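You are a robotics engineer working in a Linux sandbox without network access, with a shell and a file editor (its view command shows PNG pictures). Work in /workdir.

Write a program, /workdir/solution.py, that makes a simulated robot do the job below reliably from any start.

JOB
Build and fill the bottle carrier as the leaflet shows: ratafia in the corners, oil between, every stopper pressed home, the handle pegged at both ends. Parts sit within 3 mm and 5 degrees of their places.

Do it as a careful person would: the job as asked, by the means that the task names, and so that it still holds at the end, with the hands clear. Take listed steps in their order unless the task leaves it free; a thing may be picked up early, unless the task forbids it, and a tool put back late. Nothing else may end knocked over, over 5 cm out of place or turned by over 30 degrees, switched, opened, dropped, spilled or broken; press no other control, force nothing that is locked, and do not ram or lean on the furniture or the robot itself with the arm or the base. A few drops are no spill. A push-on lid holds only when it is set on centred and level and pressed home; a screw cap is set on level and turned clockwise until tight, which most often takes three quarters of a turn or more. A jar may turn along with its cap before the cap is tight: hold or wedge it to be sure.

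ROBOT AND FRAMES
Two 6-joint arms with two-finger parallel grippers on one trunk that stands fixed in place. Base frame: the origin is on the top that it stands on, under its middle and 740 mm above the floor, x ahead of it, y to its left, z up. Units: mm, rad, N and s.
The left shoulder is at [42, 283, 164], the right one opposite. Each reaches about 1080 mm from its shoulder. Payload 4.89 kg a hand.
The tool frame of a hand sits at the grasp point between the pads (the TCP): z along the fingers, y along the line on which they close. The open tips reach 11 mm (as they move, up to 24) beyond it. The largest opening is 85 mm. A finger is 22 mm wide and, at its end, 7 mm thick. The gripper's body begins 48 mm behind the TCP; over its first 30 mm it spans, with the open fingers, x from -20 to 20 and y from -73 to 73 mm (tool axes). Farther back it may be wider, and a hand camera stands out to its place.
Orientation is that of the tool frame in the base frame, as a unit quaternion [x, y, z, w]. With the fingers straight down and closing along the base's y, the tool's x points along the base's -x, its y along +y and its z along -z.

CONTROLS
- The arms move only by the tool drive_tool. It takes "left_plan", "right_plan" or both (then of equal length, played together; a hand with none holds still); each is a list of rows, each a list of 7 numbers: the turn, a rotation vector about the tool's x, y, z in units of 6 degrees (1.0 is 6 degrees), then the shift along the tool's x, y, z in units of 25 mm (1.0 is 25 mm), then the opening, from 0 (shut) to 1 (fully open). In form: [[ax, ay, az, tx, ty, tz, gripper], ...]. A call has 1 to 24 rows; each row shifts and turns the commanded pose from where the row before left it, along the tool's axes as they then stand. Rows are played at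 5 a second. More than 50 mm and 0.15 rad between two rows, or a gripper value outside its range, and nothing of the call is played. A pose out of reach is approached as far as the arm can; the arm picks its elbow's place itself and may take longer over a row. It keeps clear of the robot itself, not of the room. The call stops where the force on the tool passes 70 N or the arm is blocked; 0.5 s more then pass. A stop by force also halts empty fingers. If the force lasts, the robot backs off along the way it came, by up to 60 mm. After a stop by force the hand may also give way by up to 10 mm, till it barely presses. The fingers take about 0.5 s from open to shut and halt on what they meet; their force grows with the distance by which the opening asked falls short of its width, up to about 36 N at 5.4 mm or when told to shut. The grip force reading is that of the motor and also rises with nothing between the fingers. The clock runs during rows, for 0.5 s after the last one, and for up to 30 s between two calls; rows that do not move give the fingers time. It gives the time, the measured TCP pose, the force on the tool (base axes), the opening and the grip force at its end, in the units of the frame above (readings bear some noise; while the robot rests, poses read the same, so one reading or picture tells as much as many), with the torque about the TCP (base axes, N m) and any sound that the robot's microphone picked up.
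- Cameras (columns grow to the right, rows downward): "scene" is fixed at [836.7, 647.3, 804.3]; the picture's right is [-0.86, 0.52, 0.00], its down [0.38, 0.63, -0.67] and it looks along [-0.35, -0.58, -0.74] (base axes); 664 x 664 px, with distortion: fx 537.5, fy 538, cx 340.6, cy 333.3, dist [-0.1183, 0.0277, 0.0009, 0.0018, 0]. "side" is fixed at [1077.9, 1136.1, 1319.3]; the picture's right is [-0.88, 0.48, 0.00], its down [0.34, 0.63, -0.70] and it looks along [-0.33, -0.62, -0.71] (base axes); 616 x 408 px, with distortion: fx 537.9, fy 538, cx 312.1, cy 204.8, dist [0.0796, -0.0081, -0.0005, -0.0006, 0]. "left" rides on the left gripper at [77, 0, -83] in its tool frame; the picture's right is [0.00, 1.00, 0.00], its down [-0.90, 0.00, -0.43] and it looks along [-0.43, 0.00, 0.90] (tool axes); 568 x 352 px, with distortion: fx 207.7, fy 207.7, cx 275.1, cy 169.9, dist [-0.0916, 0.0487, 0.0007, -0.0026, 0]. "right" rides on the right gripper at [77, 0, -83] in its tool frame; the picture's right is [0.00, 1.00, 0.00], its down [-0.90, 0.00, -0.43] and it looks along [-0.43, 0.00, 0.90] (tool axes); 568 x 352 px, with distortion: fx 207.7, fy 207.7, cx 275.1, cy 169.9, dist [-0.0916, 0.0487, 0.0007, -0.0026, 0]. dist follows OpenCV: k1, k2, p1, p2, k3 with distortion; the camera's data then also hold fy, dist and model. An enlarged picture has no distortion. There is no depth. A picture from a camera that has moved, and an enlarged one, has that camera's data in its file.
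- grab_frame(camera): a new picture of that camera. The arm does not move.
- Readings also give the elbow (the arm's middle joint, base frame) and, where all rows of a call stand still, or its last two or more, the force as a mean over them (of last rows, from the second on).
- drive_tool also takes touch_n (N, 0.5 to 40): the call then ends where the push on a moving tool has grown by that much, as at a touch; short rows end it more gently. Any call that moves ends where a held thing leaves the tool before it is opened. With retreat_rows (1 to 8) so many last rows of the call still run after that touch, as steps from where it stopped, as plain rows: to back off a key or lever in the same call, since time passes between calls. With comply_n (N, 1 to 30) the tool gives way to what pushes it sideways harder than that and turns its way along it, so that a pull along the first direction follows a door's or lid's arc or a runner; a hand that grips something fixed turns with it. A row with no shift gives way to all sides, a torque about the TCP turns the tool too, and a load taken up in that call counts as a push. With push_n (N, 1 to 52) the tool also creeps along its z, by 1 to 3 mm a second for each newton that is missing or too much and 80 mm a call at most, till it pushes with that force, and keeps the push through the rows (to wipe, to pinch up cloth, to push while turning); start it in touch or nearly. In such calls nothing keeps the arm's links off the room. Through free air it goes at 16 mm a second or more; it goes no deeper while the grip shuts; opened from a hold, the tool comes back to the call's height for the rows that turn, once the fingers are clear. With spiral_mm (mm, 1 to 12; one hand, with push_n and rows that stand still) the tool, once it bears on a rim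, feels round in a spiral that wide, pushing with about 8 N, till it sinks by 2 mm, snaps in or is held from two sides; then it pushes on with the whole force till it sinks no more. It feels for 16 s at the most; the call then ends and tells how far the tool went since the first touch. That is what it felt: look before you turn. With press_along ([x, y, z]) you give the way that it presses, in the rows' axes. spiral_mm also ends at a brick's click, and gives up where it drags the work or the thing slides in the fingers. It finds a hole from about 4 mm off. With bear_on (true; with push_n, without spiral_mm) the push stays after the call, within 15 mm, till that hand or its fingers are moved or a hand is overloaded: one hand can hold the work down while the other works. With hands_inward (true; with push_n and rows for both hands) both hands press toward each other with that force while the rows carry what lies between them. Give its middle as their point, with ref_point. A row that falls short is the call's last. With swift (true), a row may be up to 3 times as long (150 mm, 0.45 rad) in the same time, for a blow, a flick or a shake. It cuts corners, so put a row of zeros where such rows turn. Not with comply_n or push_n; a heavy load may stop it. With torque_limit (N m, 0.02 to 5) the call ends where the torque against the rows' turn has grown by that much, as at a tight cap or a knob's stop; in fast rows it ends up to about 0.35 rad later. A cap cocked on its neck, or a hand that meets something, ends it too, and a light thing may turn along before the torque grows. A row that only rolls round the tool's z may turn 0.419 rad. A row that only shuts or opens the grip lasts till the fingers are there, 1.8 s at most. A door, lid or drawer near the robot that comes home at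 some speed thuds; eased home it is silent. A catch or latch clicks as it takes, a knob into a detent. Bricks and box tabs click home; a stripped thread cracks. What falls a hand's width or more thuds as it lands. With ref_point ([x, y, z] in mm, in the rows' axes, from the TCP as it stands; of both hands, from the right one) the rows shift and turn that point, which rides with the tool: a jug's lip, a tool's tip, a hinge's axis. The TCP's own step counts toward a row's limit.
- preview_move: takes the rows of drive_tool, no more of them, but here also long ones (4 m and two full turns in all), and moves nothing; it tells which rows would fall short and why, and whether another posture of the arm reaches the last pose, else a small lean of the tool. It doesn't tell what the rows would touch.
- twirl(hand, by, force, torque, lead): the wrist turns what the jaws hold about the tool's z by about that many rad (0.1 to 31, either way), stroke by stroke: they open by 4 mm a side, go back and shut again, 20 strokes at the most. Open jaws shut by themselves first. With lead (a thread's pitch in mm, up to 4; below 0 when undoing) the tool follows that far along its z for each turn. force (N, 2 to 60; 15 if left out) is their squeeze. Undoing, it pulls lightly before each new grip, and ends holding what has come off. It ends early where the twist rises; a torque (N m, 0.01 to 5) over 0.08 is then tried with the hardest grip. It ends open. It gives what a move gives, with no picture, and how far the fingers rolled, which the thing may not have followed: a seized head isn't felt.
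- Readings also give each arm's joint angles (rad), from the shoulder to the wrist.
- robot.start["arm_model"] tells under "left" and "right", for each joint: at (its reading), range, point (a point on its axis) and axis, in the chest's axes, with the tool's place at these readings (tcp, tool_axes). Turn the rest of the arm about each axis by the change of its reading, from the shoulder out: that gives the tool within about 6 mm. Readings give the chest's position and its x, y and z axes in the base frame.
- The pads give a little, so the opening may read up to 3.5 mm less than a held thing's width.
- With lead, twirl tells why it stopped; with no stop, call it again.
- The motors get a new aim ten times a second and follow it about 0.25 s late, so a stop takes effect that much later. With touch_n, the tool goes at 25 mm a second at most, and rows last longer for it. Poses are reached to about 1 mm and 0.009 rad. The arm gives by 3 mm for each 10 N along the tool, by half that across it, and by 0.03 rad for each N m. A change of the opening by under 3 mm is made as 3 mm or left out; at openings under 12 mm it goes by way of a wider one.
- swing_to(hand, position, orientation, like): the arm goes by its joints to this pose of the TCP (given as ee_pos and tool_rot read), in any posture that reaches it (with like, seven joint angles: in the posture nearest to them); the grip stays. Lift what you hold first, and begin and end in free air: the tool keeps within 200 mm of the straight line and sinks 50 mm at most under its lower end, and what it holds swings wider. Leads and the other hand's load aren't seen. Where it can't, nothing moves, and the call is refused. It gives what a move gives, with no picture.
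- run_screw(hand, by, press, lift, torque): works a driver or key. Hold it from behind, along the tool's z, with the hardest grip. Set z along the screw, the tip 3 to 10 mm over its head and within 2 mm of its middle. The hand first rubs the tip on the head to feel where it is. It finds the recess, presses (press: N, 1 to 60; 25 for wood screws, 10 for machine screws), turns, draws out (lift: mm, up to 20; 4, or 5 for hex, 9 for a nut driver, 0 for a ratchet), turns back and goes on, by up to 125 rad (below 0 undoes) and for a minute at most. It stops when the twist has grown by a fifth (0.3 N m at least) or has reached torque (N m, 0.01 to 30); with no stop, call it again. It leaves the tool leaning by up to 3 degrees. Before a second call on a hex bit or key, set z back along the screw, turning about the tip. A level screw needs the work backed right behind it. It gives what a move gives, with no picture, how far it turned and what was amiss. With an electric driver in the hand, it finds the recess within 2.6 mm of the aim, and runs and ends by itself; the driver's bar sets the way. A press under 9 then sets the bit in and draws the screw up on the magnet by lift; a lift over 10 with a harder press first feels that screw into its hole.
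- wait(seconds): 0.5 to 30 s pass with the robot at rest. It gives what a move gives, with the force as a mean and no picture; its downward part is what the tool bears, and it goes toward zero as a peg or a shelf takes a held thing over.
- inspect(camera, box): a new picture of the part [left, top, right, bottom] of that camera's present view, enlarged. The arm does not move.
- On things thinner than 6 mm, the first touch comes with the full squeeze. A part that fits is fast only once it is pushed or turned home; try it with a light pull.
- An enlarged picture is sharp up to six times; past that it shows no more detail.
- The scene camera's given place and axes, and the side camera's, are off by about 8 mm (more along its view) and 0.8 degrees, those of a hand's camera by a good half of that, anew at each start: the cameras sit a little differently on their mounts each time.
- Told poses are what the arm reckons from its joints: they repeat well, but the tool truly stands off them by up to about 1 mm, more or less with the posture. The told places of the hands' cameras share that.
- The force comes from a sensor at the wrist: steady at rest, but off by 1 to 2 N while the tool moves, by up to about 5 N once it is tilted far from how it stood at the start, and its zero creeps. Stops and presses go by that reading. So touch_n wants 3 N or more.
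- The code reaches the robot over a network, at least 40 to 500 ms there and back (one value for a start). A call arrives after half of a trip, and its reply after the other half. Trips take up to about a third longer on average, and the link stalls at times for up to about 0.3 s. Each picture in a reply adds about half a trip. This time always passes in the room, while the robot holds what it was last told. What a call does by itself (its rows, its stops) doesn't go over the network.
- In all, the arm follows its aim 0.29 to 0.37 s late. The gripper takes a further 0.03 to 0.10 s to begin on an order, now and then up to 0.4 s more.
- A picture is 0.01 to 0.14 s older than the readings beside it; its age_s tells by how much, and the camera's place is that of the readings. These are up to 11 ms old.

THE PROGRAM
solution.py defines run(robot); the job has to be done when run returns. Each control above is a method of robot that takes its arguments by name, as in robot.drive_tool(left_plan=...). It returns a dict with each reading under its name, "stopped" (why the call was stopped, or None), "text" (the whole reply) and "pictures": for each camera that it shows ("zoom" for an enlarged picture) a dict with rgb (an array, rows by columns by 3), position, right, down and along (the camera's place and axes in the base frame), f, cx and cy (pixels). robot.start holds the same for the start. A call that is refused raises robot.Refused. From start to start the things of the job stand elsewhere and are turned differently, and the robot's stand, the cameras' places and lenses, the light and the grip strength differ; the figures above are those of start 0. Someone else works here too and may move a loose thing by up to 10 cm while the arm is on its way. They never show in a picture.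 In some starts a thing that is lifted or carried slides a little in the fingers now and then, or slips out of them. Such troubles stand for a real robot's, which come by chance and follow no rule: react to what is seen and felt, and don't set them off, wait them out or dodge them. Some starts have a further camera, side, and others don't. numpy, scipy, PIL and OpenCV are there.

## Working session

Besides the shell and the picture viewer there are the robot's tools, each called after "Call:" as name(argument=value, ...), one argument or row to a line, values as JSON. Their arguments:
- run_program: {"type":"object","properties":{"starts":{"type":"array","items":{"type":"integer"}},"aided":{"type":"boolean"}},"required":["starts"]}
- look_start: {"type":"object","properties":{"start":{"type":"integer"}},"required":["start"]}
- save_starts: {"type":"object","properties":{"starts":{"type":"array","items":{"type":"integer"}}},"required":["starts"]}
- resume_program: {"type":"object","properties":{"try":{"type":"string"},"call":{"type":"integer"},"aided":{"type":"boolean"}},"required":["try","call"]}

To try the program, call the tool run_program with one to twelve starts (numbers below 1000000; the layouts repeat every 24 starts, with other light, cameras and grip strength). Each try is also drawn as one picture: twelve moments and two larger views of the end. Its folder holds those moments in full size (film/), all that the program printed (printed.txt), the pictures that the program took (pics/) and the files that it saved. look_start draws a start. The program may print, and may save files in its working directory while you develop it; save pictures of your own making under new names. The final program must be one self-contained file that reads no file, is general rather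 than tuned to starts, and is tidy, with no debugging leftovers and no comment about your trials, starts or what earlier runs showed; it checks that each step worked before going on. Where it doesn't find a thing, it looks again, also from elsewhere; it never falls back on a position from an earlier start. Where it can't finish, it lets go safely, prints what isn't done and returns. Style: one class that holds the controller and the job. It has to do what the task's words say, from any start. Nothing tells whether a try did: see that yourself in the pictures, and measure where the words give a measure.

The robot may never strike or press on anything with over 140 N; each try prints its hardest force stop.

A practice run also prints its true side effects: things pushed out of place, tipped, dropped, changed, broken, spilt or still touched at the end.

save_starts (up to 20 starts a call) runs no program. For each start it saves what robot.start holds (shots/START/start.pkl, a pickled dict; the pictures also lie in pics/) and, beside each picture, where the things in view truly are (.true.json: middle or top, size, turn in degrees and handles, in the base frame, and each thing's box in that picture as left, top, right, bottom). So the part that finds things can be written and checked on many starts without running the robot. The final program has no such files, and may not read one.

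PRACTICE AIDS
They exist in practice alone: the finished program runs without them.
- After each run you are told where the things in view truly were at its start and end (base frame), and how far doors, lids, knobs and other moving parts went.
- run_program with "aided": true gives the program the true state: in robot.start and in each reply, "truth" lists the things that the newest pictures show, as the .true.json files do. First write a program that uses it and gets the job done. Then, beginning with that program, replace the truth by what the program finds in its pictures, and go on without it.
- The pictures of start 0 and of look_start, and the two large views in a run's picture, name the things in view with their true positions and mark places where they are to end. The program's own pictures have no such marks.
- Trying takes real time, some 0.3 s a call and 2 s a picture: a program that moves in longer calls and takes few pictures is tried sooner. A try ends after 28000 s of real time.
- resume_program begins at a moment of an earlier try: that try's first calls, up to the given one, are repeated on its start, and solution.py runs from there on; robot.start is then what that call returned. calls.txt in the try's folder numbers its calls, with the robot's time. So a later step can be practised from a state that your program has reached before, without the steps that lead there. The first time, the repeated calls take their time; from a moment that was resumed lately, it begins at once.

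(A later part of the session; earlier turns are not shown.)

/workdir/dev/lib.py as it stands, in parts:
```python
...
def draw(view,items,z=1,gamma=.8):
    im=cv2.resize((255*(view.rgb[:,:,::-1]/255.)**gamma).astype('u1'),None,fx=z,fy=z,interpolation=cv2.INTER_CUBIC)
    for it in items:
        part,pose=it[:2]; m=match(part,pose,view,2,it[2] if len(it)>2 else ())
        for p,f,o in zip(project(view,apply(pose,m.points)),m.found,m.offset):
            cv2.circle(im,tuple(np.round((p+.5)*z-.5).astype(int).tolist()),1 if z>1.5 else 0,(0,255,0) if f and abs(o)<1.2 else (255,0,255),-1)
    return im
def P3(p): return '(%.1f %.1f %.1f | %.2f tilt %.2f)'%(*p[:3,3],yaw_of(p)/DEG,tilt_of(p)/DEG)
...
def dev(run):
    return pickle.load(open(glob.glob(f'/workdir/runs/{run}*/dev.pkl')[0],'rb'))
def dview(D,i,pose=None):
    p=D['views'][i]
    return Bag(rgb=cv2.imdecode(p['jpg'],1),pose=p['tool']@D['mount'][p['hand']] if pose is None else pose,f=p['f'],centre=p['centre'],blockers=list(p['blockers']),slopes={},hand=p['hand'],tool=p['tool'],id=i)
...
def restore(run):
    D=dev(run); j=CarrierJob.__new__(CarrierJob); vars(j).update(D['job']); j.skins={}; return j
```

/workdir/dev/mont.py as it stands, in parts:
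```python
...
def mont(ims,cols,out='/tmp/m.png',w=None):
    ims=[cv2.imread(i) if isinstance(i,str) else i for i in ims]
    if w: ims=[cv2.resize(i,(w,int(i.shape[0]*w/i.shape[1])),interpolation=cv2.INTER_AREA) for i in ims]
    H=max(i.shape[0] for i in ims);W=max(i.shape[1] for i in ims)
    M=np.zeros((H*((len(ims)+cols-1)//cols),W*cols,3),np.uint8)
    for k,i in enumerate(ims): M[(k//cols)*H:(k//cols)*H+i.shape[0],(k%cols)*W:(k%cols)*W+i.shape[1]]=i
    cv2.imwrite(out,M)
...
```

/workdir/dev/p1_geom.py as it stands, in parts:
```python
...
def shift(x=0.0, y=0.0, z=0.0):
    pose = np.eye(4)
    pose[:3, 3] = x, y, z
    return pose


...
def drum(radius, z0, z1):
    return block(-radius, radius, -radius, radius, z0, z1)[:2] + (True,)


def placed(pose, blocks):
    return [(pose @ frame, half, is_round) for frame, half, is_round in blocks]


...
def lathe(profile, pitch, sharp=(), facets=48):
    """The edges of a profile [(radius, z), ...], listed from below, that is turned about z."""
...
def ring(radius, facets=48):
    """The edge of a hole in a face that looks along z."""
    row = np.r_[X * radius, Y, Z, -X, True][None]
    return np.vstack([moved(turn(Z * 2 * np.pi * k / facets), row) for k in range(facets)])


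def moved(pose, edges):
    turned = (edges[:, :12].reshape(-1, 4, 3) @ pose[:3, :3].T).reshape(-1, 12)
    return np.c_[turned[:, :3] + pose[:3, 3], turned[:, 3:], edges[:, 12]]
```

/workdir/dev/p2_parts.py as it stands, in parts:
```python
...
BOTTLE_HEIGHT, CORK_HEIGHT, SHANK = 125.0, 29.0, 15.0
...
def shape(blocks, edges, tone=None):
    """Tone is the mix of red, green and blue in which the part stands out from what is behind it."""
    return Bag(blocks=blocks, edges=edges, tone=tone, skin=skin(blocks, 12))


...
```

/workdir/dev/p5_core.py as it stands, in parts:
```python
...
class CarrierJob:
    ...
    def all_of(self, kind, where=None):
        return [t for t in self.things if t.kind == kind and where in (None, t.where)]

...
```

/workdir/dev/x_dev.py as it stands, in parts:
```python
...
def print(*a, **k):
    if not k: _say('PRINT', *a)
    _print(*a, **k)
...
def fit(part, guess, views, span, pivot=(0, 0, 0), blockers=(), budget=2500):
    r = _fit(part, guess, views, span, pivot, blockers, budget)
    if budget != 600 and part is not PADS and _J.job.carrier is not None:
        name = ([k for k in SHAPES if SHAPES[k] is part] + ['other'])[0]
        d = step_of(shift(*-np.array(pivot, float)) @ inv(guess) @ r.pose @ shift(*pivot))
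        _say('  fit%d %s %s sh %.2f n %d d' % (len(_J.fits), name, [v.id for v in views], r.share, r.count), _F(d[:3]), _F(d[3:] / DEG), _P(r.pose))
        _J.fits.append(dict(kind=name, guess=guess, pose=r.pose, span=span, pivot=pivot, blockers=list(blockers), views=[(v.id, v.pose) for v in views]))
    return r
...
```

```bash
cd /workdir; cat dev/lib.py dev/show.py; grep -v EXTRA runs/012_start3/log.txt | cut -c1-220 | head -150
```

```text
import pickle,sys,time,glob,json
sys.path.insert(0,"/workdir/dev")
for _f in sorted(glob.glob('/workdir/dev/p[1-4]_*.py')): exec(compile(open(_f).read(),_f,'exec'))
_s=open('/workdir/dev/meas.py').read(); exec(_s[_s.index('from mont'):].replace('def edges(','def edges0(').replace('def ray(','def ray0('))
def draw(view,items,z=1,gamma=.8):
    im=cv2.resize((255*(view.rgb[:,:,::-1]/255.)**gamma).astype('u1'),None,fx=z,fy=z,interpolation=cv2.INTER_CUBIC)
    for it in items:
        part,pose=it[:2]; m=match(part,pose,view,2,it[2] if len(it)>2 else ())
        for p,f,o in zip(project(view,apply(pose,m.points)),m.found,m.offset):
            cv2.circle(im,tuple(np.round((p+.5)*z-.5).astype(int).tolist()),1 if z>1.5 else 0,(0,255,0) if f and abs(o)<1.2 else (255,0,255),-1)
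    return im
def P3(p): return '(%.1f %.1f %.1f | %.2f tilt %.2f)'%(*p[:3,3],yaw_of(p)/DEG,tilt_of(p)/DEG)
exec(compile(''.join(open(f).read() for f in sorted(glob.glob('/workdir/dev/p[5-7]_*.py'))),'p5','exec'))
def fake(s):
    return CarrierJob(Bag(start=start(s)))
def views_of(run,mounts=None,pre=''):
    out=[]
    for p in pickle.load(open(f'/workdir/runs/{run}/log.pkl','rb')):
        if not p['name'].startswith(pre): continue
        m=mounts[p['hand']] if mounts else CAMERA
        v=Bag(rgb=cv2.imdecode(p['png'],1),pose=p['tool']@m,f=p['f'],centre=p['centre'],blockers=placed(p['tool'],hand_blocks(max(p['width'],0))),slopes={},hand=p['hand'],tool=p['tool'],name=p['name'],width=p['width'])
        out.append(v)
    return out
from lay import things as truth_of
S8=[0,1,2,10,11,13,15,21]
def survey_views(s):
    M=pickle.load(open('/tmp/mounts.pkl','rb'))
    return views_of(f'008_start{s}',{h:M[s,h][0] for h in HANDS},'survey')

def dev(run):
    return pickle.load(open(glob.glob(f'/workdir/runs/{run}*/dev.pkl')[0],'rb'))
def dview(D,i,pose=None):
    p=D['views'][i]
    return Bag(rgb=cv2.imdecode(p['jpg'],1),pose=p['tool']@D['mount'][p['hand']] if pose is None else pose,f=p['f'],centre=p['centre'],blockers=list(p['blockers']),slopes={},hand=p['hand'],tool=p['tool'],id=i)
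def show(run,ks,cols=3,z=1,guess=False):
    D=dev(run); ims=[]
    for k in ks:
        f=D['fits'][k]
        for i,pose in f['views']:
            im=draw(dview(D,i,pose),[(SHAPES[f['kind']],f['guess' if guess else 'pose'],f['blockers'])],z); cv2.putText(im,f'fit{k} v{i}',(4,14),0,.5,(0,255,255)); ims.append(im)
    mont(ims,cols)

def restore(run):
    D=dev(run); j=CarrierJob.__new__(CarrierJob); vars(j).update(D['job']); j.skins={}; return j
exec(open('/workdir/dev/lib.py').read())
ks=[int(a) for a in sys.argv[2:] if a.isdigit()]
o=dict(a.split('=') for a in sys.argv[2:] if '=' in a)
if 'raw' in o:
    D=dev(sys.argv[1]); mont([draw(dview(D,i),[],float(o.get('z',1))) for i in ks],int(o.get('c',3)))
else: show(sys.argv[1],ks,int(o.get('c',3)),float(o.get('z',1)),'guess' in o)
  76.2 #34 STOCK True leafle(297.6 -59.8 0.0|6.9 t0.0) carrie(438.5 37.9 0.0|92.6 t0.0) handle(464.0 475.0 12.0|178.5 t0.0) long d(365.0 -183.9 12.0|82.7 t0.0) short (409.4 -189.5 12.0|82.5 t0.0) short (454.3 -195.7 12.0
  76.2 #34 PICK right long divider (365.0 -183.9 12.0|82.7 t0.0) heading 83 cpu 32
 108.2 #35   drive right {} w 22 -> 21.9 (440.5 -279.9 429.8|179.7 t0.3) F [-0.3 -0.1 0.1]  
 113.0 #37   fit0 long divider [18] sh 0.72 n 264 d [-0.2 -0.2 0.0] [-0.5 0.0 -0.1] (365.2 -184.1 12.0|82.6 t0.5)
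 122.9 #43   settle [0.2 -0.7 0.3][0.2 -0.6 -0.6][-0.0 0.9 0.4][0.2 -0.6 -0.7] [-0.53 0.33 0.64] [0.03 -0.22 0.11]
 125.3 #44   drive right {'touch_n': 6} w None -> 21.9 (358.8 -233.1 69.5|-97.3 t0.5) F [0.4 0.2 0.6]  
 128.1 #46   settle [-0.3 0.5 -0.8] [0.22 -0.17 0.34] [-0.13 -0.21 0.11]
 129.9 #47   drive right {} w 0 -> 4.8 (358.3 -232.3 69.6|-97.8 t0.5) F [-0.2 0.2 0.5]  
 146.9 #52   watch True (550.2 128.3 286.2|40.2 t29.9)
 146.9 #54   fit1 carrier [19] sh 0.83 n 284 d [-0.3 -0.3 0.0] [0.0 0.0 -0.1] (438.8 37.6 0.0|92.5 t0.0)
 146.9 #55   fit2 carrier [21] sh 0.79 n 340 d [-0.8 0.2 -0.3] [0.0 -0.0 0.1] (438.5 36.8 -0.3|92.6 t0.1)
 146.9 #55   fit3 long divider [20, 21] sh 0.86 n 449 d [-0.9 -0.4 -0.1] [0.8 -0.0 0.1] (437.8 36.8 80.2|92.8 t0.7)
 151.1 #58   fit4 carrier [22] sh 0.91 n 295 d [0.1 0.3 0.0] [0.0 0.0 0.0] (438.5 37.6 0.0|92.5 t0.0)
 151.1 #59   fit5 carrier [24] sh 0.79 n 332 d [-0.8 -0.1 -0.4] [0.0 -0.0 0.1] (438.6 36.9 -0.4|92.6 t0.1)
 151.1 #59   fit6 long divider [23, 24] sh 0.87 n 447 d [0.2 -0.2 0.6] [0.1 -0.0 0.1] (438.9 37.8 66.3|92.9 t0.4)
 160.0 #64   settle [0.4 -0.3 -0.7][0.1 -0.2 0.1][0.1 -0.2 0.1][-0.4 0.5 0.1] [0.05 -0.07 -0.01] [0.45 0.16 0.40]
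 162.3 #65   drive right {'touch_n': 4} w None -> 4.8 (439.8 -10.4 109.8|-87.2 t0.6) F [-0.3 0.2 0.0]  
 165.8 #66   drive right {'touch_n': 7} w None -> 4.8 (438.9 -10.5 63.8|-87.2 t0.7) F [0.3 0.8 1.3] stopped in row 13 (right hand): the force on the tool changed by as much as was asked; the 
 165.8 #66   short 0.85
 167.6 #67   drive right {} w 17 -> 16.8 (438.9 -10.6 63.7|-87.2 t0.7) F [-0.3 0.4 0.6]  
 170.4 #68 PICK right short divider (409.4 -189.5 12.0|82.5 t0.0) heading 83 cpu 36
 173.6 #69   drive right {} w 22 -> 21.9 (439.0 -11.0 133.3|-87.3 t0.7) F [-0.5 0.1 0.0]  
 178.0 #71   fit7 short divider [25] sh 0.74 n 166 d [-0.4 -0.3 0.0] [-0.4 -0.0 0.0] (409.7 -189.9 12.0|82.6 t0.4)
 180.8 #72   settle  [0.01 -0.29 -0.36] [-0.03 -0.22 -0.09]
 183.1 #73   drive right {'touch_n': 6} w None -> 21.9 (406.4 -213.6 69.1|-97.5 t0.5) F [-0.1 0.3 0.6]  
 183.1 #73   settle  [0.07 0.21 -0.06] [-0.03 -0.22 -0.09]
 184.9 #74   drive right {} w 0 -> 4.8 (406.3 -213.7 69.2|-97.5 t0.5) F [-0.3 0.5 0.5]  
 211.2 #80   watch True (464.5 204.8 286.2|80.2 t30.0)
 211.2 #82   fit8 carrier [26] sh 0.82 n 394 d [0.3 0.9 0.0] [0.0 0.0 0.2] (437.5 37.9 0.0|92.7 t0.0)
 211.2 #83   fit9 carrier [28] sh 0.94 n 376 d [-0.6 -0.3 0.1] [-0.0 -0.0 0.1] (437.9 37.3 0.1|92.8 t0.0)
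 211.2 #83   fit10 short divider [27, 28] sh 0.77 n 285 d [-0.2 -0.3 -0.4] [1.2 0.5 0.6] (438.4 63.6 79.8|-177.1 t1.2)
 215.2 #86   fit11 carrier [29] sh 0.83 n 368 d [0.1 -0.0 0.0] [0.0 0.0 -0.1] (437.6 37.9 0.0|92.6 t0.0)
 215.2 #87   fit12 carrier [31] sh 0.94 n 390 d [-0.6 -0.2 0.4] [-0.0 -0.0 0.1] (437.8 37.3 0.4|92.7 t0.0)
 215.2 #87   fit13 short divider [30, 31] sh 0.79 n 295 d [-0.4 -0.3 0.3] [0.4 -0.3 -0.5] (436.9 65.1 65.9|-177.5 t0.4)
 224.1 #92   settle [-0.4 -0.9 0.1][0.4 0.1 -0.2][0.3 -0.1 -0.4][-0.2 0.7 0.5] [0.39 -0.26 0.48] [-0.34 0.02 -0.29]
 226.3 #93   drive right {'touch_n': 4} w None -> 4.8 (459.6 64.2 110.2|2.3 t2.0) F [-0.4 -0.2 1.0]  
 229.9 #94   drive right {'touch_n': 7} w None -> 4.8 (459.2 64.1 63.1|2.4 t1.7) F [-0.8 1.2 0.9] stopped in row 13 (right hand): the force on the tool changed by as much as was asked; the 
 229.9 #94   short -0.16
 231.7 #95   drive right {} w 17 -> 16.8 (459.1 64.2 63.0|2.4 t1.7) F [-0.6 0.0 0.3]  
 234.5 #96 PICK right short divider (454.3 -195.7 12.0|82.9 t0.0) heading 83 cpu 41
 236.8 #97   drive right {} w 22 -> 21.9 (459.4 64.5 132.3|2.4 t1.7) F [-0.7 -0.4 -0.7]  
 244.2 #100   fit14 short divider [32] sh 0.92 n 205 d [0.3 0.0 -0.0] [-0.2 0.0 -0.3] (454.3 -195.4 12.0|82.6 t0.2)
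 247.1 #101   settle  [0.14 -0.14 -0.07] [0.16 -0.10 0.14]
 249.5 #102   drive right {'touch_n': 6} w None -> 21.9 (450.5 -225.1 68.2|-97.2 t14.9) F [-1.3 -1.1 -0.6]  
 249.5 #102   settle  [0.25 0.25 -0.21] [0.16 -0.10 0.14]
 251.2 #103   drive right {} w 0 -> 4.8 (450.5 -225.1 68.1|-97.2 t14.9) F [-1.4 -1.2 -0.4]  
 264.5 #107   watch True (465.9 152.7 285.4|80.2 t30.0)
 264.5 #109   fit15 carrier [33] sh 0.93 n 482 d [0.1 0.5 0.0] [0.0 0.0 -0.3] (437.1 38.0 0.0|92.3 t0.0)
 264.5 #110   fit16 carrier [35] sh 0.95 n 395 d [-0.4 -0.5 -0.0] [0.0 0.0 0.1] (437.6 37.6 -0.0|92.5 t0.0)
 264.5 #110   fit17 short divider [34, 35] sh 0.88 n 342 d [-1.0 0.2 0.3] [-0.0 1.2 -0.1] (437.8 11.1 80.5|2.6 t1.1)
 268.5 #113   fit18 carrier [36] sh 0.94 n 481 d [0.2 -0.0 0.0] [0.0 0.0 -0.1] (437.1 38.2 0.0|92.3 t0.0)
 268.5 #114   fit19 carrier [38] sh 0.96 n 407 d [-0.5 -0.6 0.2] [-0.0 0.0 0.1] (437.8 37.7 0.2|92.4 t0.0)
 268.5 #114   fit20 short divider [37, 38] sh 0.89 n 341 d [0.4 0.2 -0.2] [-0.2 -0.6 -0.0] (438.9 11.3 65.0|2.2 t0.4)
 277.4 #119   settle [0.1 -0.3 0.3][0.1 -0.2 0.2][0.4 0.5 -1.1][0.1 -0.4 0.1] [-0.78 0.33 -0.04] [0.22 0.05 -0.10]
 279.5 #120   drive right {'touch_n': 4} w None -> 4.8 (408.4 10.1 108.9|-177.7 t15.5) F [-1.4 0.8 0.8]  
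 283.1 #121   drive right {'touch_n': 7} w None -> 4.8 (408.0 10.2 62.6|-177.7 t15.5) F [-1.3 0.8 2.2] stopped in row 13 (right hand): the force on the tool changed by as much as was asked; the 
 283.1 #121   short 0.57
 284.9 #122   drive right {} w 17 -> 16.8 (408.0 10.2 62.5|-177.7 t15.5) F [-1.4 0.7 1.0]  
 287.6 #123 PICK left bottle (479.8 348.5 0.0|0.0 t0.0) heading -0 cpu 43
 290.3 #124   drive left {} w 42 -> 42.0 (465.9 152.8 285.5|80.2 t30.0) F [-1.8 2.1 0.4]  
 295.5 #126   fit21 bottle [39] sh 0.64 n 130 d [0.3 -0.1 0.0] [0.0 0.0 0.0] (480.1 348.4 0.0|0.0 t0.0)
 298.3 #127   settle  [-0.29 0.11 0.22] [-0.11 0.11 0.11]
 300.7 #128   drive left {'touch_n': 6} w None -> 42.0 (479.9 348.4 128.4|-179.9 t0.2) F [0.5 0.9 0.0]  
 300.7 #128   settle  [-0.19 0.02 0.42] [-0.11 0.11 0.11]
 302.5 #129   drive left {} w 0 -> 24.8 (479.8 348.5 128.7|-179.8 t0.1) F [0.1 1.1 0.6]  
 316.8 #135   fit22 carrier [40] sh 0.94 n 437 d [0.4 0.2 0.0] [0.0 0.0 0.0] (436.9 38.6 0.0|92.3 t0.0)
 316.8 #135   fit23 bottle [41] sh 0.76 n 152 d [-1.3 -0.1 1.4] [0.1 0.3 -0.0] (408.4 38.7 150.1|-27.5 t0.7)
 322.9 #137   settle  [-0.06 0.09 0.05] [0.16 -0.05 0.18]
 327.3 #138   drive left {'touch_n': 5} w None -> 24.8 (410.9 36.3 134.5|152.5 t0.4) F [0.1 0.5 -2.6] stopped in row 17 (left hand): the force on the tool changed by as much as was asked; the  
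 327.3 #138   short 1.45
 329.1 #139   drive left {} w 38 -> 38.4 (411.0 36.3 134.6|152.5 t0.4) F [-0.1 0.3 -0.3]  
 331.8 #140 PICK right bottle (519.7 -200.1 0.0|0.0 t0.0) heading -0 cpu 45
 334.1 #141   drive right {} w 42 -> 42.0 (439.5 -279.7 430.2|-179.9 t0.3) F [-1.1 0.1 0.0]  
 337.1 #143   fit24 bottle [42] sh 0.63 n 127 d [-0.8 -0.5 0.0] [0.0 0.0 0.0] (518.9 -200.6 0.0|0.0 t0.0)
 339.9 #144   settle  [0.03 0.28 0.22] [-0.11 0.23 0.11]
 342.2 #145   drive right {'touch_n': 6} w None -> 42.0 (519.0 -200.9 128.0|-179.9 t0.2) F [-0.2 -0.3 -0.3]  
 342.2 #145   settle  [0.13 0.28 0.02] [-0.11 0.11 0.11]
 344.0 #146   drive right {} w 0 -> 24.5 (518.9 -200.8 128.2|-179.9 t0.2) F [-1.0 0.0 0.2]  
 355.6 #151   fit25 carrier [43] sh 0.92 n 423 d [0.3 0.6 0.0] [0.0 0.0 -0.0] (436.2 38.9 0.0|92.3 t0.0)
 355.6 #151   fit26 bottle [44] sh 0.73 n 146 d [-0.8 0.3 1.5] [0.1 0.1 0.0] (462.2 39.5 150.4|32.4 t0.3)
 368.4 #158   settle [-0.5 0.4 0.3][-0.4 0.4 0.5][0.7 -0.9 -0.5][-0.1 0.3 0.0] [-0.16 0.24 0.33] [0.20 -0.22 0.15]
 372.9 #159   drive right {'touch_n': 5} w None -> 24.5 (463.7 40.4 134.3|-147.6 t0.0) F [-0.9 0.4 -2.4] stopped in row 17 (right hand): the force on the tool changed by as much as was asked; the 
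 372.9 #159   short 1.84
 374.6 #160   drive right {} w 38 -> 38.1 (463.7 40.4 134.5|-147.6 t0.0) F [-1.0 0.4 -0.6]  
 377.4 #161 PICK left bottle (610.8 245.5 0.0|0.0 t0.0) heading -0 cpu 47
 380.6 #162   drive left {} w 42 -> 42.3 (441.0 280.3 429.1|179.8 t0.0) F [0.1 0.5 -0.6]  
 383.8 #164   fit27 bottle [45] sh 0.61 n 124 d [-0.1 0.3 0.0] [0.0 0.0 0.0] (610.7 245.9 0.0|0.0 t0.0)
 386.6 #165   settle  [0.17 -0.05 0.02] [-0.00 0.11 -0.23]
 388.9 #166   drive left {'touch_n': 6} w None -> 42.3 (610.8 246.0 127.8|179.8 t0.0) F [0.0 0.5 0.2]  
 388.9 #166   settle  [0.07 -0.15 -0.18] [-0.00 -0.00 -0.23]
 390.7 #167   drive left {} w 0 -> 24.8 (610.7 246.0 128.0|179.8 t0.1) F [-0.5 0.5 0.2]  
 403.8 #173   fit28 carrier [46] sh 0.91 n 355 d [-0.8 -0.6 0.0] [0.0 0.0 0.0] (436.8 38.1 0.0|92.3 t0.0)
 403.8 #173   fit29 bottle [47] sh 0.73 n 141 d [-1.3 -0.1 1.5] [-0.0 -0.2 0.0] (407.8 91.1 150.3|-57.9 t0.3)
 416.6 #180   settle [-0.9 -0.1 -0.3][0.3 -0.1 0.1][0.3 -0.0 0.4][0.4 0.0 -0.2] [-0.84 -0.14 0.25] [0.16 0.30 -0.17]
 420.9 #181   drive left {'touch_n': 5} w None -> 24.8 (408.8 89.3 134.1|122.1 t0.3) F [-0.2 0.6 -2.0] stopped in row 17 (left hand): the force on the tool changed by as much as was asked; the  
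 420.9 #181   short 1.84
 422.7 #182   drive left {} w 38 -> 38.4 (408.7 89.3 134.2|122.1 t0.3) F [0.4 0.3 0.4]  
 425.5 #183 PICK left bottle (497.5 221.0 0.0|0.0 t0.0) heading -0 cpu 49
 428.5 #184   drive left {} w 42 -> 42.3 (408.6 89.3 203.5|122.1 t0.3) F [-0.1 1.1 -0.6]  
 431.9 #186   fit30 bottle [48] sh 0.60 n 122 d [0.4 -0.6 0.0] [0.0 0.0 0.0] (497.8 220.3 0.0|0.0 t0.0)
 434.6 #187   settle  [-0.02 -0.07 0.02] [-0.00 0.11 -0.11]
 437.0 #188   drive left {'touch_n': 6} w None -> 42.3 (497.8 220.5 127.9|179.9 t0.1) F [-0.4 0.5 0.5]  
 437.0 #188   settle  [-0.02 -0.17 -0.08] [-0.00 0.11 -0.11]
 438.8 #189   drive left {} w 0 -> 24.0 (497.7 220.5 128.1|179.9 t0.2) F [-1.0 0.4 0.9]  
 446.3 #193   fit31 carrier [49] sh 0.97 n 421 d [0.8 -0.1 0.0] [0.0 0.0 0.0] (436.8 38.9 0.0|92.3 t0.0)
 446.3 #193   fit32 bottle [50] sh 0.71 n 134 d [-0.6 -0.1 0.4] [0.1 0.2 -0.0] (460.1 92.4 148.8|1.9 t0.2)
 452.2 #195   settle  [-0.08 -0.11 0.40] [0.05 -0.21 0.12]
 456.6 #196   drive left {'touch_n': 5} w None -> 24.0 (462.2 92.9 134.1|-177.6 t0.1) F [0.1 0.4 -1.5] stopped in row 17 (left hand): the force on the tool changed by as much as was asked; the  
 456.6 #196   short 0.60
 458.4 #197   drive left {} w 38 -> 37.6 (462.2 92.9 134.2|-177.6 t0.1) F [-0.3 0.7 0.0]  
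 461.1 #198 PICK right bottle (531.9 -290.1 0.0|0.0 t0.0) heading -0 cpu 50
 463.9 #199   drive right {} w 42 -> 42.0 (438.4 -280.3 430.0|179.9 t0.3) F [-0.5 0.5 -0.3]  
 466.9 #201   fit33 bottle [51] sh 0.59 n 119 d [-0.2 -0.5 0.0] [0.0 0.0 0.0] (531.7 -290.6 0.0|0.0 t0.0)
 469.6 #202   settle  [-0.17 0.51 -0.18] [-0.11 0.23 -0.11]
 472.0 #203   drive right {'touch_n': 6} w None -> 42.0 (531.7 -291.2 127.8|179.9 t0.3) F [-0.9 0.2 0.7]  
 478.9 #208   settle [-0.4 -0.2 0.2][0.3 0.5 0.1][-0.5 -0.2 0.2][0.8 -0.8 0.0] [-0.17 0.01 -0.38] [-0.34 0.11 -0.34]
 480.7 #209   drive right {} w 0 -> 24.8 (530.6 -291.3 127.4|179.7 t0.2) F [-0.3 -0.2 0.4]  
 490.4 #214   fit34 carrier [52] sh 0.85 n 322 d [-0.4 0.5 0.0] [0.0 0.0 0.2] (436.3 38.5 0.0|92.5 t0.0)
 490.4 #214   fit35 bottle [53] sh 0.67 n 139 d [0.4 -0.0 1.3] [-0.2 0.3 0.0] (412.2 -15.7 150.9|62.1 t0.4)
 496.4 #216   settle  [0.27 -0.20 0.15] [-0.20 0.03 0.10]
 500.8 #217   drive right {'touch_n': 5} w None -> 24.8 (412.3 -15.7 133.3|-117.4 t0.6) F [-1.1 -0.3 -2.0] stopped in row 17 (right hand): the force on the tool changed by as much as was asked; the 
 500.8 #217   short 1.05
 502.6 #218   drive right {} w 38 -> 38.4 (412.3 -15.7 133.4|-117.4 t0.6) F [-1.0 -0.7 0.1]  
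 505.4 #219 PICK right bottle (584.3 -93.0 0.0|0.0 t0.0) heading 30 cpu 51
 507.4 #220   drive right {} w 42 -> 42.3 (412.6 -16.1 203.3|-117.4 t0.6) F [-0.4 0.0 -0.8]  
 512.4 #222   fit36 bottle [54] sh 0.57 n 116 d [-0.1 -0.2 0.0] [0.0 0.0 0.0] (584.2 -93.2 0.0|0.0 t0.0)
 521.9 #228   settle [-0.9 -0.1 0.1][0.4 -0.3 0.2][0.6 0.6 0.2][-0.6 -0.1 -0.1] [-0.47 0.05 -0.89] [0.09 -0.33 -0.20]
 524.3 #229   drive right {'touch_n': 6} w None -> 42.3 (584.5 -92.9 127.2|-150.2 t0.3) F [-0.3 0.3 0.6]  
 531.2 #234   settle [-0.7 -0.2 0.2][0.2 -0.4 0.2][0.3 0.7 0.2][-0.8 -0.0 0.3] [0.12 -0.19 -0.68] [-0.44 -0.12 0.38]
 533.0 #235   drive right {} w 0 -> 24.5 (584.2 -92.9 127.5|-149.6 t0.4) F [-0.8 0.3 0.7]  
 544.3 #240   fit37 carrier [55] sh 0.96 n 318 d [-0.0 -0.1 0.0] [0.0 0.0 -0.3] (436.5 38.4 0.0|92.2 t0.0)
 544.3 #240   fit38 bottle [56] sh 0.63 n 128 d [-0.8 -0.2 -0.0] [0.1 0.4 -0.0] (463.8 -13.0 149.2|2.6 t0.5)
 551.1 #242   settle  [0.37 0.20 0.16] [-0.00 -0.14 0.03]
 555.6 #243   drive right {'touch_n': 5} w None -> 24.5 (466.1 -14.5 133.7|152.2 t0.6) F [-0.7 0.1 -1.3] stopped in row 17 (right hand): the force on the tool changed by as much as was asked; the 
 555.6 #243   short 0.36
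 557.4 #244   drive right {} w 38 -> 38.1 (466.1 -14.5 133.8|152.2 t0.6) F [-0.7 -0.2 0.6]  
 560.2 #245 PICK left cork (393.1 283.7 6.0|0.0 t0.0) heading -67 cpu 58
 570.2 #247   fit39 cork [57] sh 0.77 n 46 d [-0.1 0.3 0.0] [0.0 0.0 0.0] (393.0 284.0 6.0|0.0 t0.0)
 573.0 #248   settle  [0.11 -0.20 -0.27] [0.10 -0.06 -0.07]
 575.4 #249   drive left {'touch_n': 6} w None -> 37.6 (393.1 283.7 46.4|112.4 t0.1) F [-0.5 1.3 0.6]  
 575.4 #249   settle  [0.35 0.01 0.03] [0.10 -0.06 -0.07]
 577.1 #250   drive left {} w 0 -> 26.9 (393.0 283.7 46.3|112.4 t0.1) F [-0.3 1.1 0.6]  
 588.4 #254   fit40 cork [58] sh 0.37 n 28 d [-1.4 -0.1 1.6] [-0.0 -4.3 -0.0] (411.0 36.2 162.9|-35.2 t4.4)
 588.4 #254 Traceback (most recent call last):
  File "solution.py", line 1451, in run
    j.work()
    ~~~~~~^^
  File "solution.py", line 1392, in work
    self.fill(seat)
    ~~~~~~~~~^^^^^^
```

```bash
cd /workdir; python3 dev/show.py 012 39 40 38 c=2 z=1; ls start0 start0/pics
```

```text
start0:
pics

start0/pics:
000_left.json
000_left.png
000_right.json
000_right.png
000_scene.json
000_scene.png
000_side.json
000_side.png
```

View /tmp/m.png

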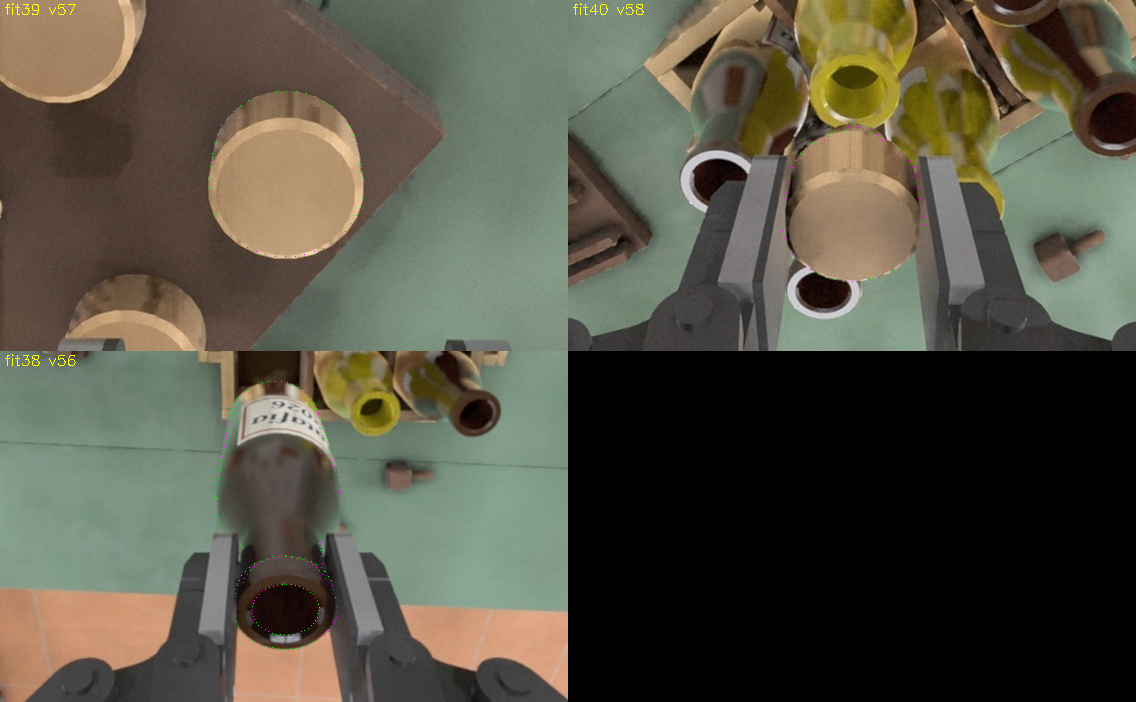

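```bash
cd /workdir; cat > /tmp/t.py <<'E'
exec(open('/workdir/dev/lib.py').read())
D=dev('012')
ims=[]
for k in (39,40):
    f=D['fits'][k]; v=dview(D,*f['views'][0])
    best=[]
    for R in (13.3,13.5,13.8):
      for rt in (11.5,11.9,12.3):
        for zb in (27,27.5):
            prof=[(0, 0), (7, 0), (8.3, 2.5), (8.3, SHANK), (R, SHANK), (R, zb), (rt, 29), (0, 29)]
            part=shape([drum(8.3, 0, SHANK), drum(R, SHANK, zb)], lathe(prof, 2, sharp=(5,6)))
            r=fit(part,f['guess'],[v],[5,5,3,0,0,0] if k==39 else [5,.7,4,0,0,0],f['pivot'],f['blockers'])
            best.append((r.share,r.count,R,rt,zb,P3(r.pose),part,r.pose))
    best.sort(key=lambda b:-b[0])
    for b in best[:5]: print(k,b[:6])
    print(P3(f['guess']))
    ims.append(draw(v,[(best[0][6],best[0][7],f['blockers'])],1.6))
mont(ims,1)
E
python3 /tmp/t.py
```

```text
39 (np.float64(0.9534883720930233), np.int64(123), 13.5, 11.9, 27, '(392.9 284.1 6.9 | 0.00 tilt 0.00)')
39 (np.float64(0.9457364341085271), np.int64(122), 13.3, 11.9, 27.5, '(392.7 284.6 8.0 | 0.00 tilt 0.00)')
39 (np.float64(0.9457364341085271), np.int64(122), 13.5, 11.9, 27.5, '(393.0 284.0 6.5 | 0.00 tilt 0.00)')
39 (np.float64(0.9224806201550387), np.int64(119), 13.3, 11.5, 27.5, '(392.5 285.2 9.1 | 0.00 tilt 0.00)')
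39 (np.float64(0.8914728682170543), np.int64(115), 13.8, 12.3, 27.5, '(393.7 282.2 2.4 | 0.00 tilt 0.00)')
(393.1 283.7 6.0 | 0.00 tilt 0.00)
40 (np.float64(0.7482993197278912), np.int64(110), 13.3, 11.9, 27.5, '(410.2 36.6 162.4 | -35.17 tilt 0.23)')
40 (np.float64(0.6962962962962963), np.int64(94), 13.8, 12.3, 27.5, '(412.2 35.2 159.5 | -35.17 tilt 0.23)')
40 (np.float64(0.6778523489932886), np.int64(101), 13.5, 11.9, 27.5, '(410.5 36.3 161.8 | -35.17 tilt 0.23)')
40 (np.float64(0.6721311475409836), np.int64(82), 13.8, 12.3, 27, '(412.2 35.2 159.6 | -35.17 tilt 0.23)')
40 (np.float64(0.6691729323308271), np.int64(89), 13.8, 11.9, 27, '(409.9 36.8 162.8 | -35.17 tilt 0.23)')
(410.6 36.5 161.3 | -35.17 tilt 0.23)
```

View /tmp/m.png

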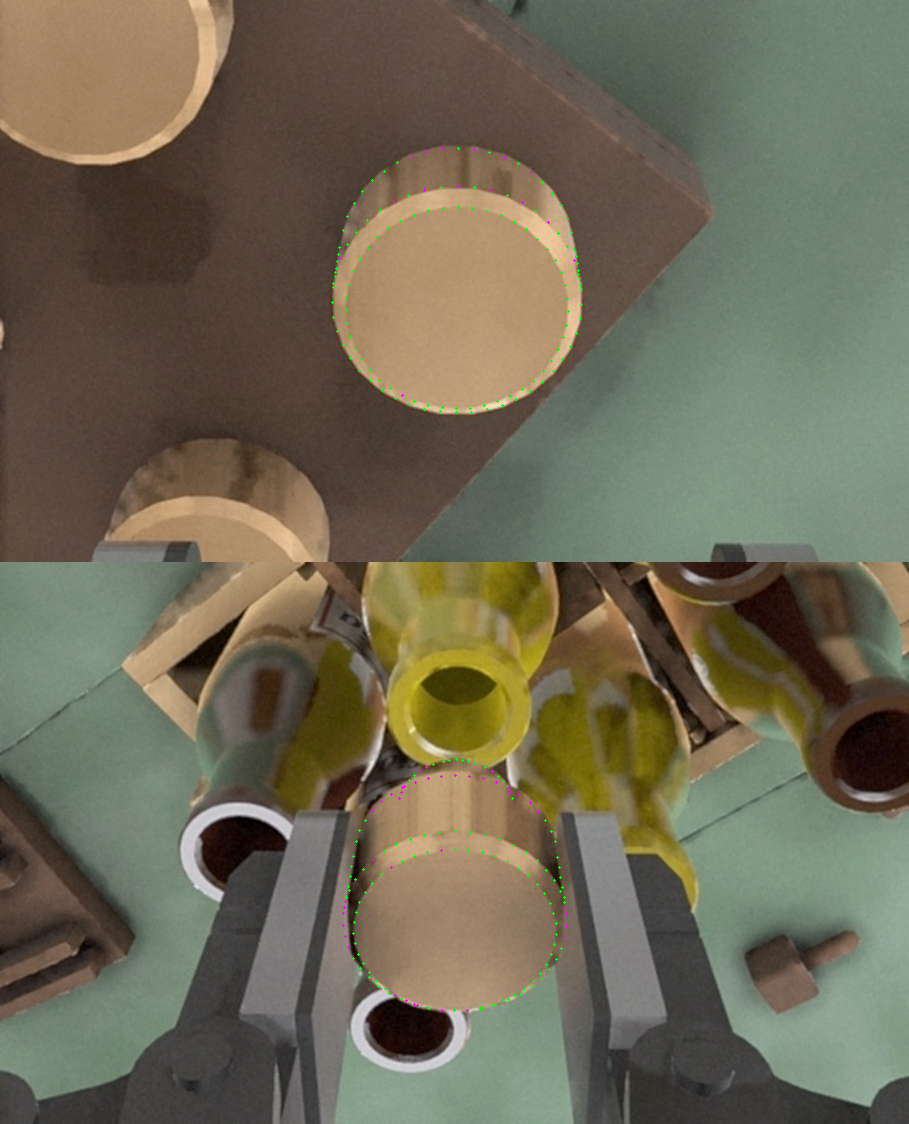

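```bash
cd /workdir; cat > /tmp/t.py <<'E'
exec(open('/workdir/dev/lib.py').read())
D=dev('012')
ims=[]
for k in (39,40):
    f=D['fits'][k]; v=dview(D,*f['views'][0])
    best=[]
    for R in (13.3,13.5):
      for S in (11,12,13,14,15):
        for zb in (27.3,27.5):
            rt=11.9
            prof=[(0, S), (R, S), (R, zb), (rt, 29), (0, 29)]
            part=shape([drum(R, S, zb)], lathe(prof, 2, sharp=(2,3)))
            r=fit(part,f['guess'],[v],[5,5,3,0,0,0] if k==39 else [5,.7,4,0,0,0],f['pivot'],f['blockers'])
            best.append((round(r.share,2),r.count,R,S,zb,P3(r.pose),part,r.pose))
    best.sort(key=lambda b:-b[0])
    for b in best[:6]: print(k,b[:6])
    print(P3(f['guess']))
    items=[(best[0][6],best[0][7],f['blockers'])]
j=restore('012')
cork=placed(best[0][7],best[0][6].blocks)
for b in j.all_of('bottle'):
  best=[]
  for ri in (8.2,8.5,9):
    for ro in (12,12.5):
     for z in (123.8,124.5,125):
      part=Bag(blocks=[],edges=np.vstack([moved(shift(z=z),ring(ri)),moved(shift(z=125),ring(ro))]),tone=None)
      r=fit(part,b.pose,[v],[4,4,0,0,0,0],blockers=cork)
      best.append((round(r.share,2),r.count,ri,ro,z,P3(r.pose),part,r.pose))
  best.sort(key=lambda b:-b[0]); print(P3(b.pose))
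  for x in best[:3]: print('  ',x[:6])
  items.append((best[0][6],best[0][7],cork))
mont([draw(v,items,2.2)],1)
E
python3 /tmp/t.py
```

```text
39 (np.float64(0.98), np.int64(128), 13.3, 14, 27.5, '(392.7 284.5 7.8 | 0.00 tilt 0.00)')
39 (np.float64(0.98), np.int64(128), 13.5, 14, 27.3, '(393.0 283.9 6.5 | 0.00 tilt 0.00)')
39 (np.float64(0.98), np.int64(128), 13.5, 14, 27.5, '(393.0 283.9 6.3 | 0.00 tilt 0.00)')
39 (np.float64(0.96), np.int64(126), 13.3, 14, 27.3, '(392.7 284.7 8.3 | 0.00 tilt 0.00)')
39 (np.float64(0.95), np.int64(124), 13.3, 13, 27.5, '(392.8 284.4 7.6 | 0.00 tilt 0.00)')
39 (np.float64(0.95), np.int64(122), 13.3, 15, 27.5, '(392.7 284.6 8.0 | 0.00 tilt 0.00)')
(393.1 283.7 6.0 | 0.00 tilt 0.00)
40 (np.float64(0.87), np.int64(106), 13.3, 14, 27.3, '(410.1 36.6 162.4 | -35.17 tilt 0.23)')
40 (np.float64(0.86), np.int64(109), 13.3, 14, 27.5, '(410.2 36.6 162.3 | -35.17 tilt 0.23)')
40 (np.float64(0.84), np.int64(109), 13.3, 12, 27.5, '(410.4 36.5 162.1 | -35.17 tilt 0.23)')
40 (np.float64(0.84), np.int64(103), 13.3, 13, 27.3, '(410.6 36.4 161.9 | -35.17 tilt 0.23)')
40 (np.float64(0.83), np.int64(106), 13.3, 13, 27.5, '(410.6 36.4 161.9 | -35.17 tilt 0.23)')
40 (np.float64(0.83), np.int64(106), 13.5, 14, 27.3, '(410.6 36.3 161.8 | -35.17 tilt 0.23)')
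(410.6 36.5 161.3 | -35.17 tilt 0.23)
(460.9 92.3 6.6 | 2.32 tilt 0.21)
   (np.float64(0.9), np.int64(52), 8.2, 12, 123.8, '(460.7 93.0 6.6 | 2.32 tilt 0.21)')
   (np.float64(0.84), np.int64(49), 8.5, 12, 123.8, '(460.8 93.3 6.6 | 2.32 tilt 0.21)')
   (np.float64(0.81), np.int64(47), 8.5, 12, 124.5, '(460.4 93.1 6.6 | 2.32 tilt 0.21)')
(408.4 90.4 7.8 | -57.97 tilt 0.34)
   (np.float64(0.96), np.int64(23), 8.2, 12.5, 124.5, '(408.8 88.8 7.8 | -57.97 tilt 0.34)')
   (np.float64(0.96), np.int64(23), 8.5, 12.5, 124.5, '(408.6 89.0 7.8 | -57.97 tilt 0.34)')
   (np.float64(0.92), np.int64(22), 8.5, 12.5, 123.8, '(408.7 88.9 7.8 | -57.97 tilt 0.34)')
(465.0 -14.2 6.4 | -27.77 tilt 0.14)
   (np.float64(0.96), np.int64(77), 9, 12, 125, '(465.4 -14.6 6.4 | -27.77 tilt 0.14)')
   (np.float64(0.88), np.int64(68), 8.5, 12, 123.8, '(465.4 -14.5 6.4 | -27.77 tilt 0.14)')
   (np.float64(0.87), np.int64(68), 8.2, 12, 123.8, '(465.5 -14.6 6.4 | -27.77 tilt 0.14)')
(412.9 -15.2 7.0 | 62.30 tilt 0.21)
   (np.float64(0.98), np.int64(44), 9, 12, 125, '(413.3 -14.2 7.0 | 62.30 tilt 0.21)')
   (np.float64(0.93), np.int64(42), 8.5, 12, 123.8, '(413.4 -14.2 7.0 | 62.30 tilt 0.21)')
   (np.float64(0.87), np.int64(39), 8.2, 12, 123.8, '(413.3 -14.2 7.0 | 62.30 tilt 0.21)')
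(409.5 36.9 7.5 | -27.62 tilt 0.16)
   (np.float64(0.84), np.int64(81), 8.2, 12.5, 125, '(410.5 37.0 7.5 | -27.62 tilt 0.16)')
   (np.float64(0.82), np.int64(79), 8.2, 12, 123.8, '(411.0 36.6 7.5 | -27.62 tilt 0.16)')
   (np.float64(0.8), np.int64(76), 8.2, 12.5, 124.5, '(410.7 36.9 7.5 | -27.62 tilt 0.16)')
(462.4 39.8 7.8 | 32.35 tilt 0.30)
   (np.float64(0.0), np.int64(0), 8.2, 12, 123.8, '(462.4 39.8 7.8 | 32.35 tilt 0.30)')
   (np.float64(0.0), np.int64(0), 8.2, 12, 124.5, '(462.4 39.8 7.8 | 32.35 tilt 0.30)')
   (np.float64(0.0), np.int64(0), 8.2, 12, 125, '(462.4 39.8 7.8 | 32.35 tilt 0.30)')
```

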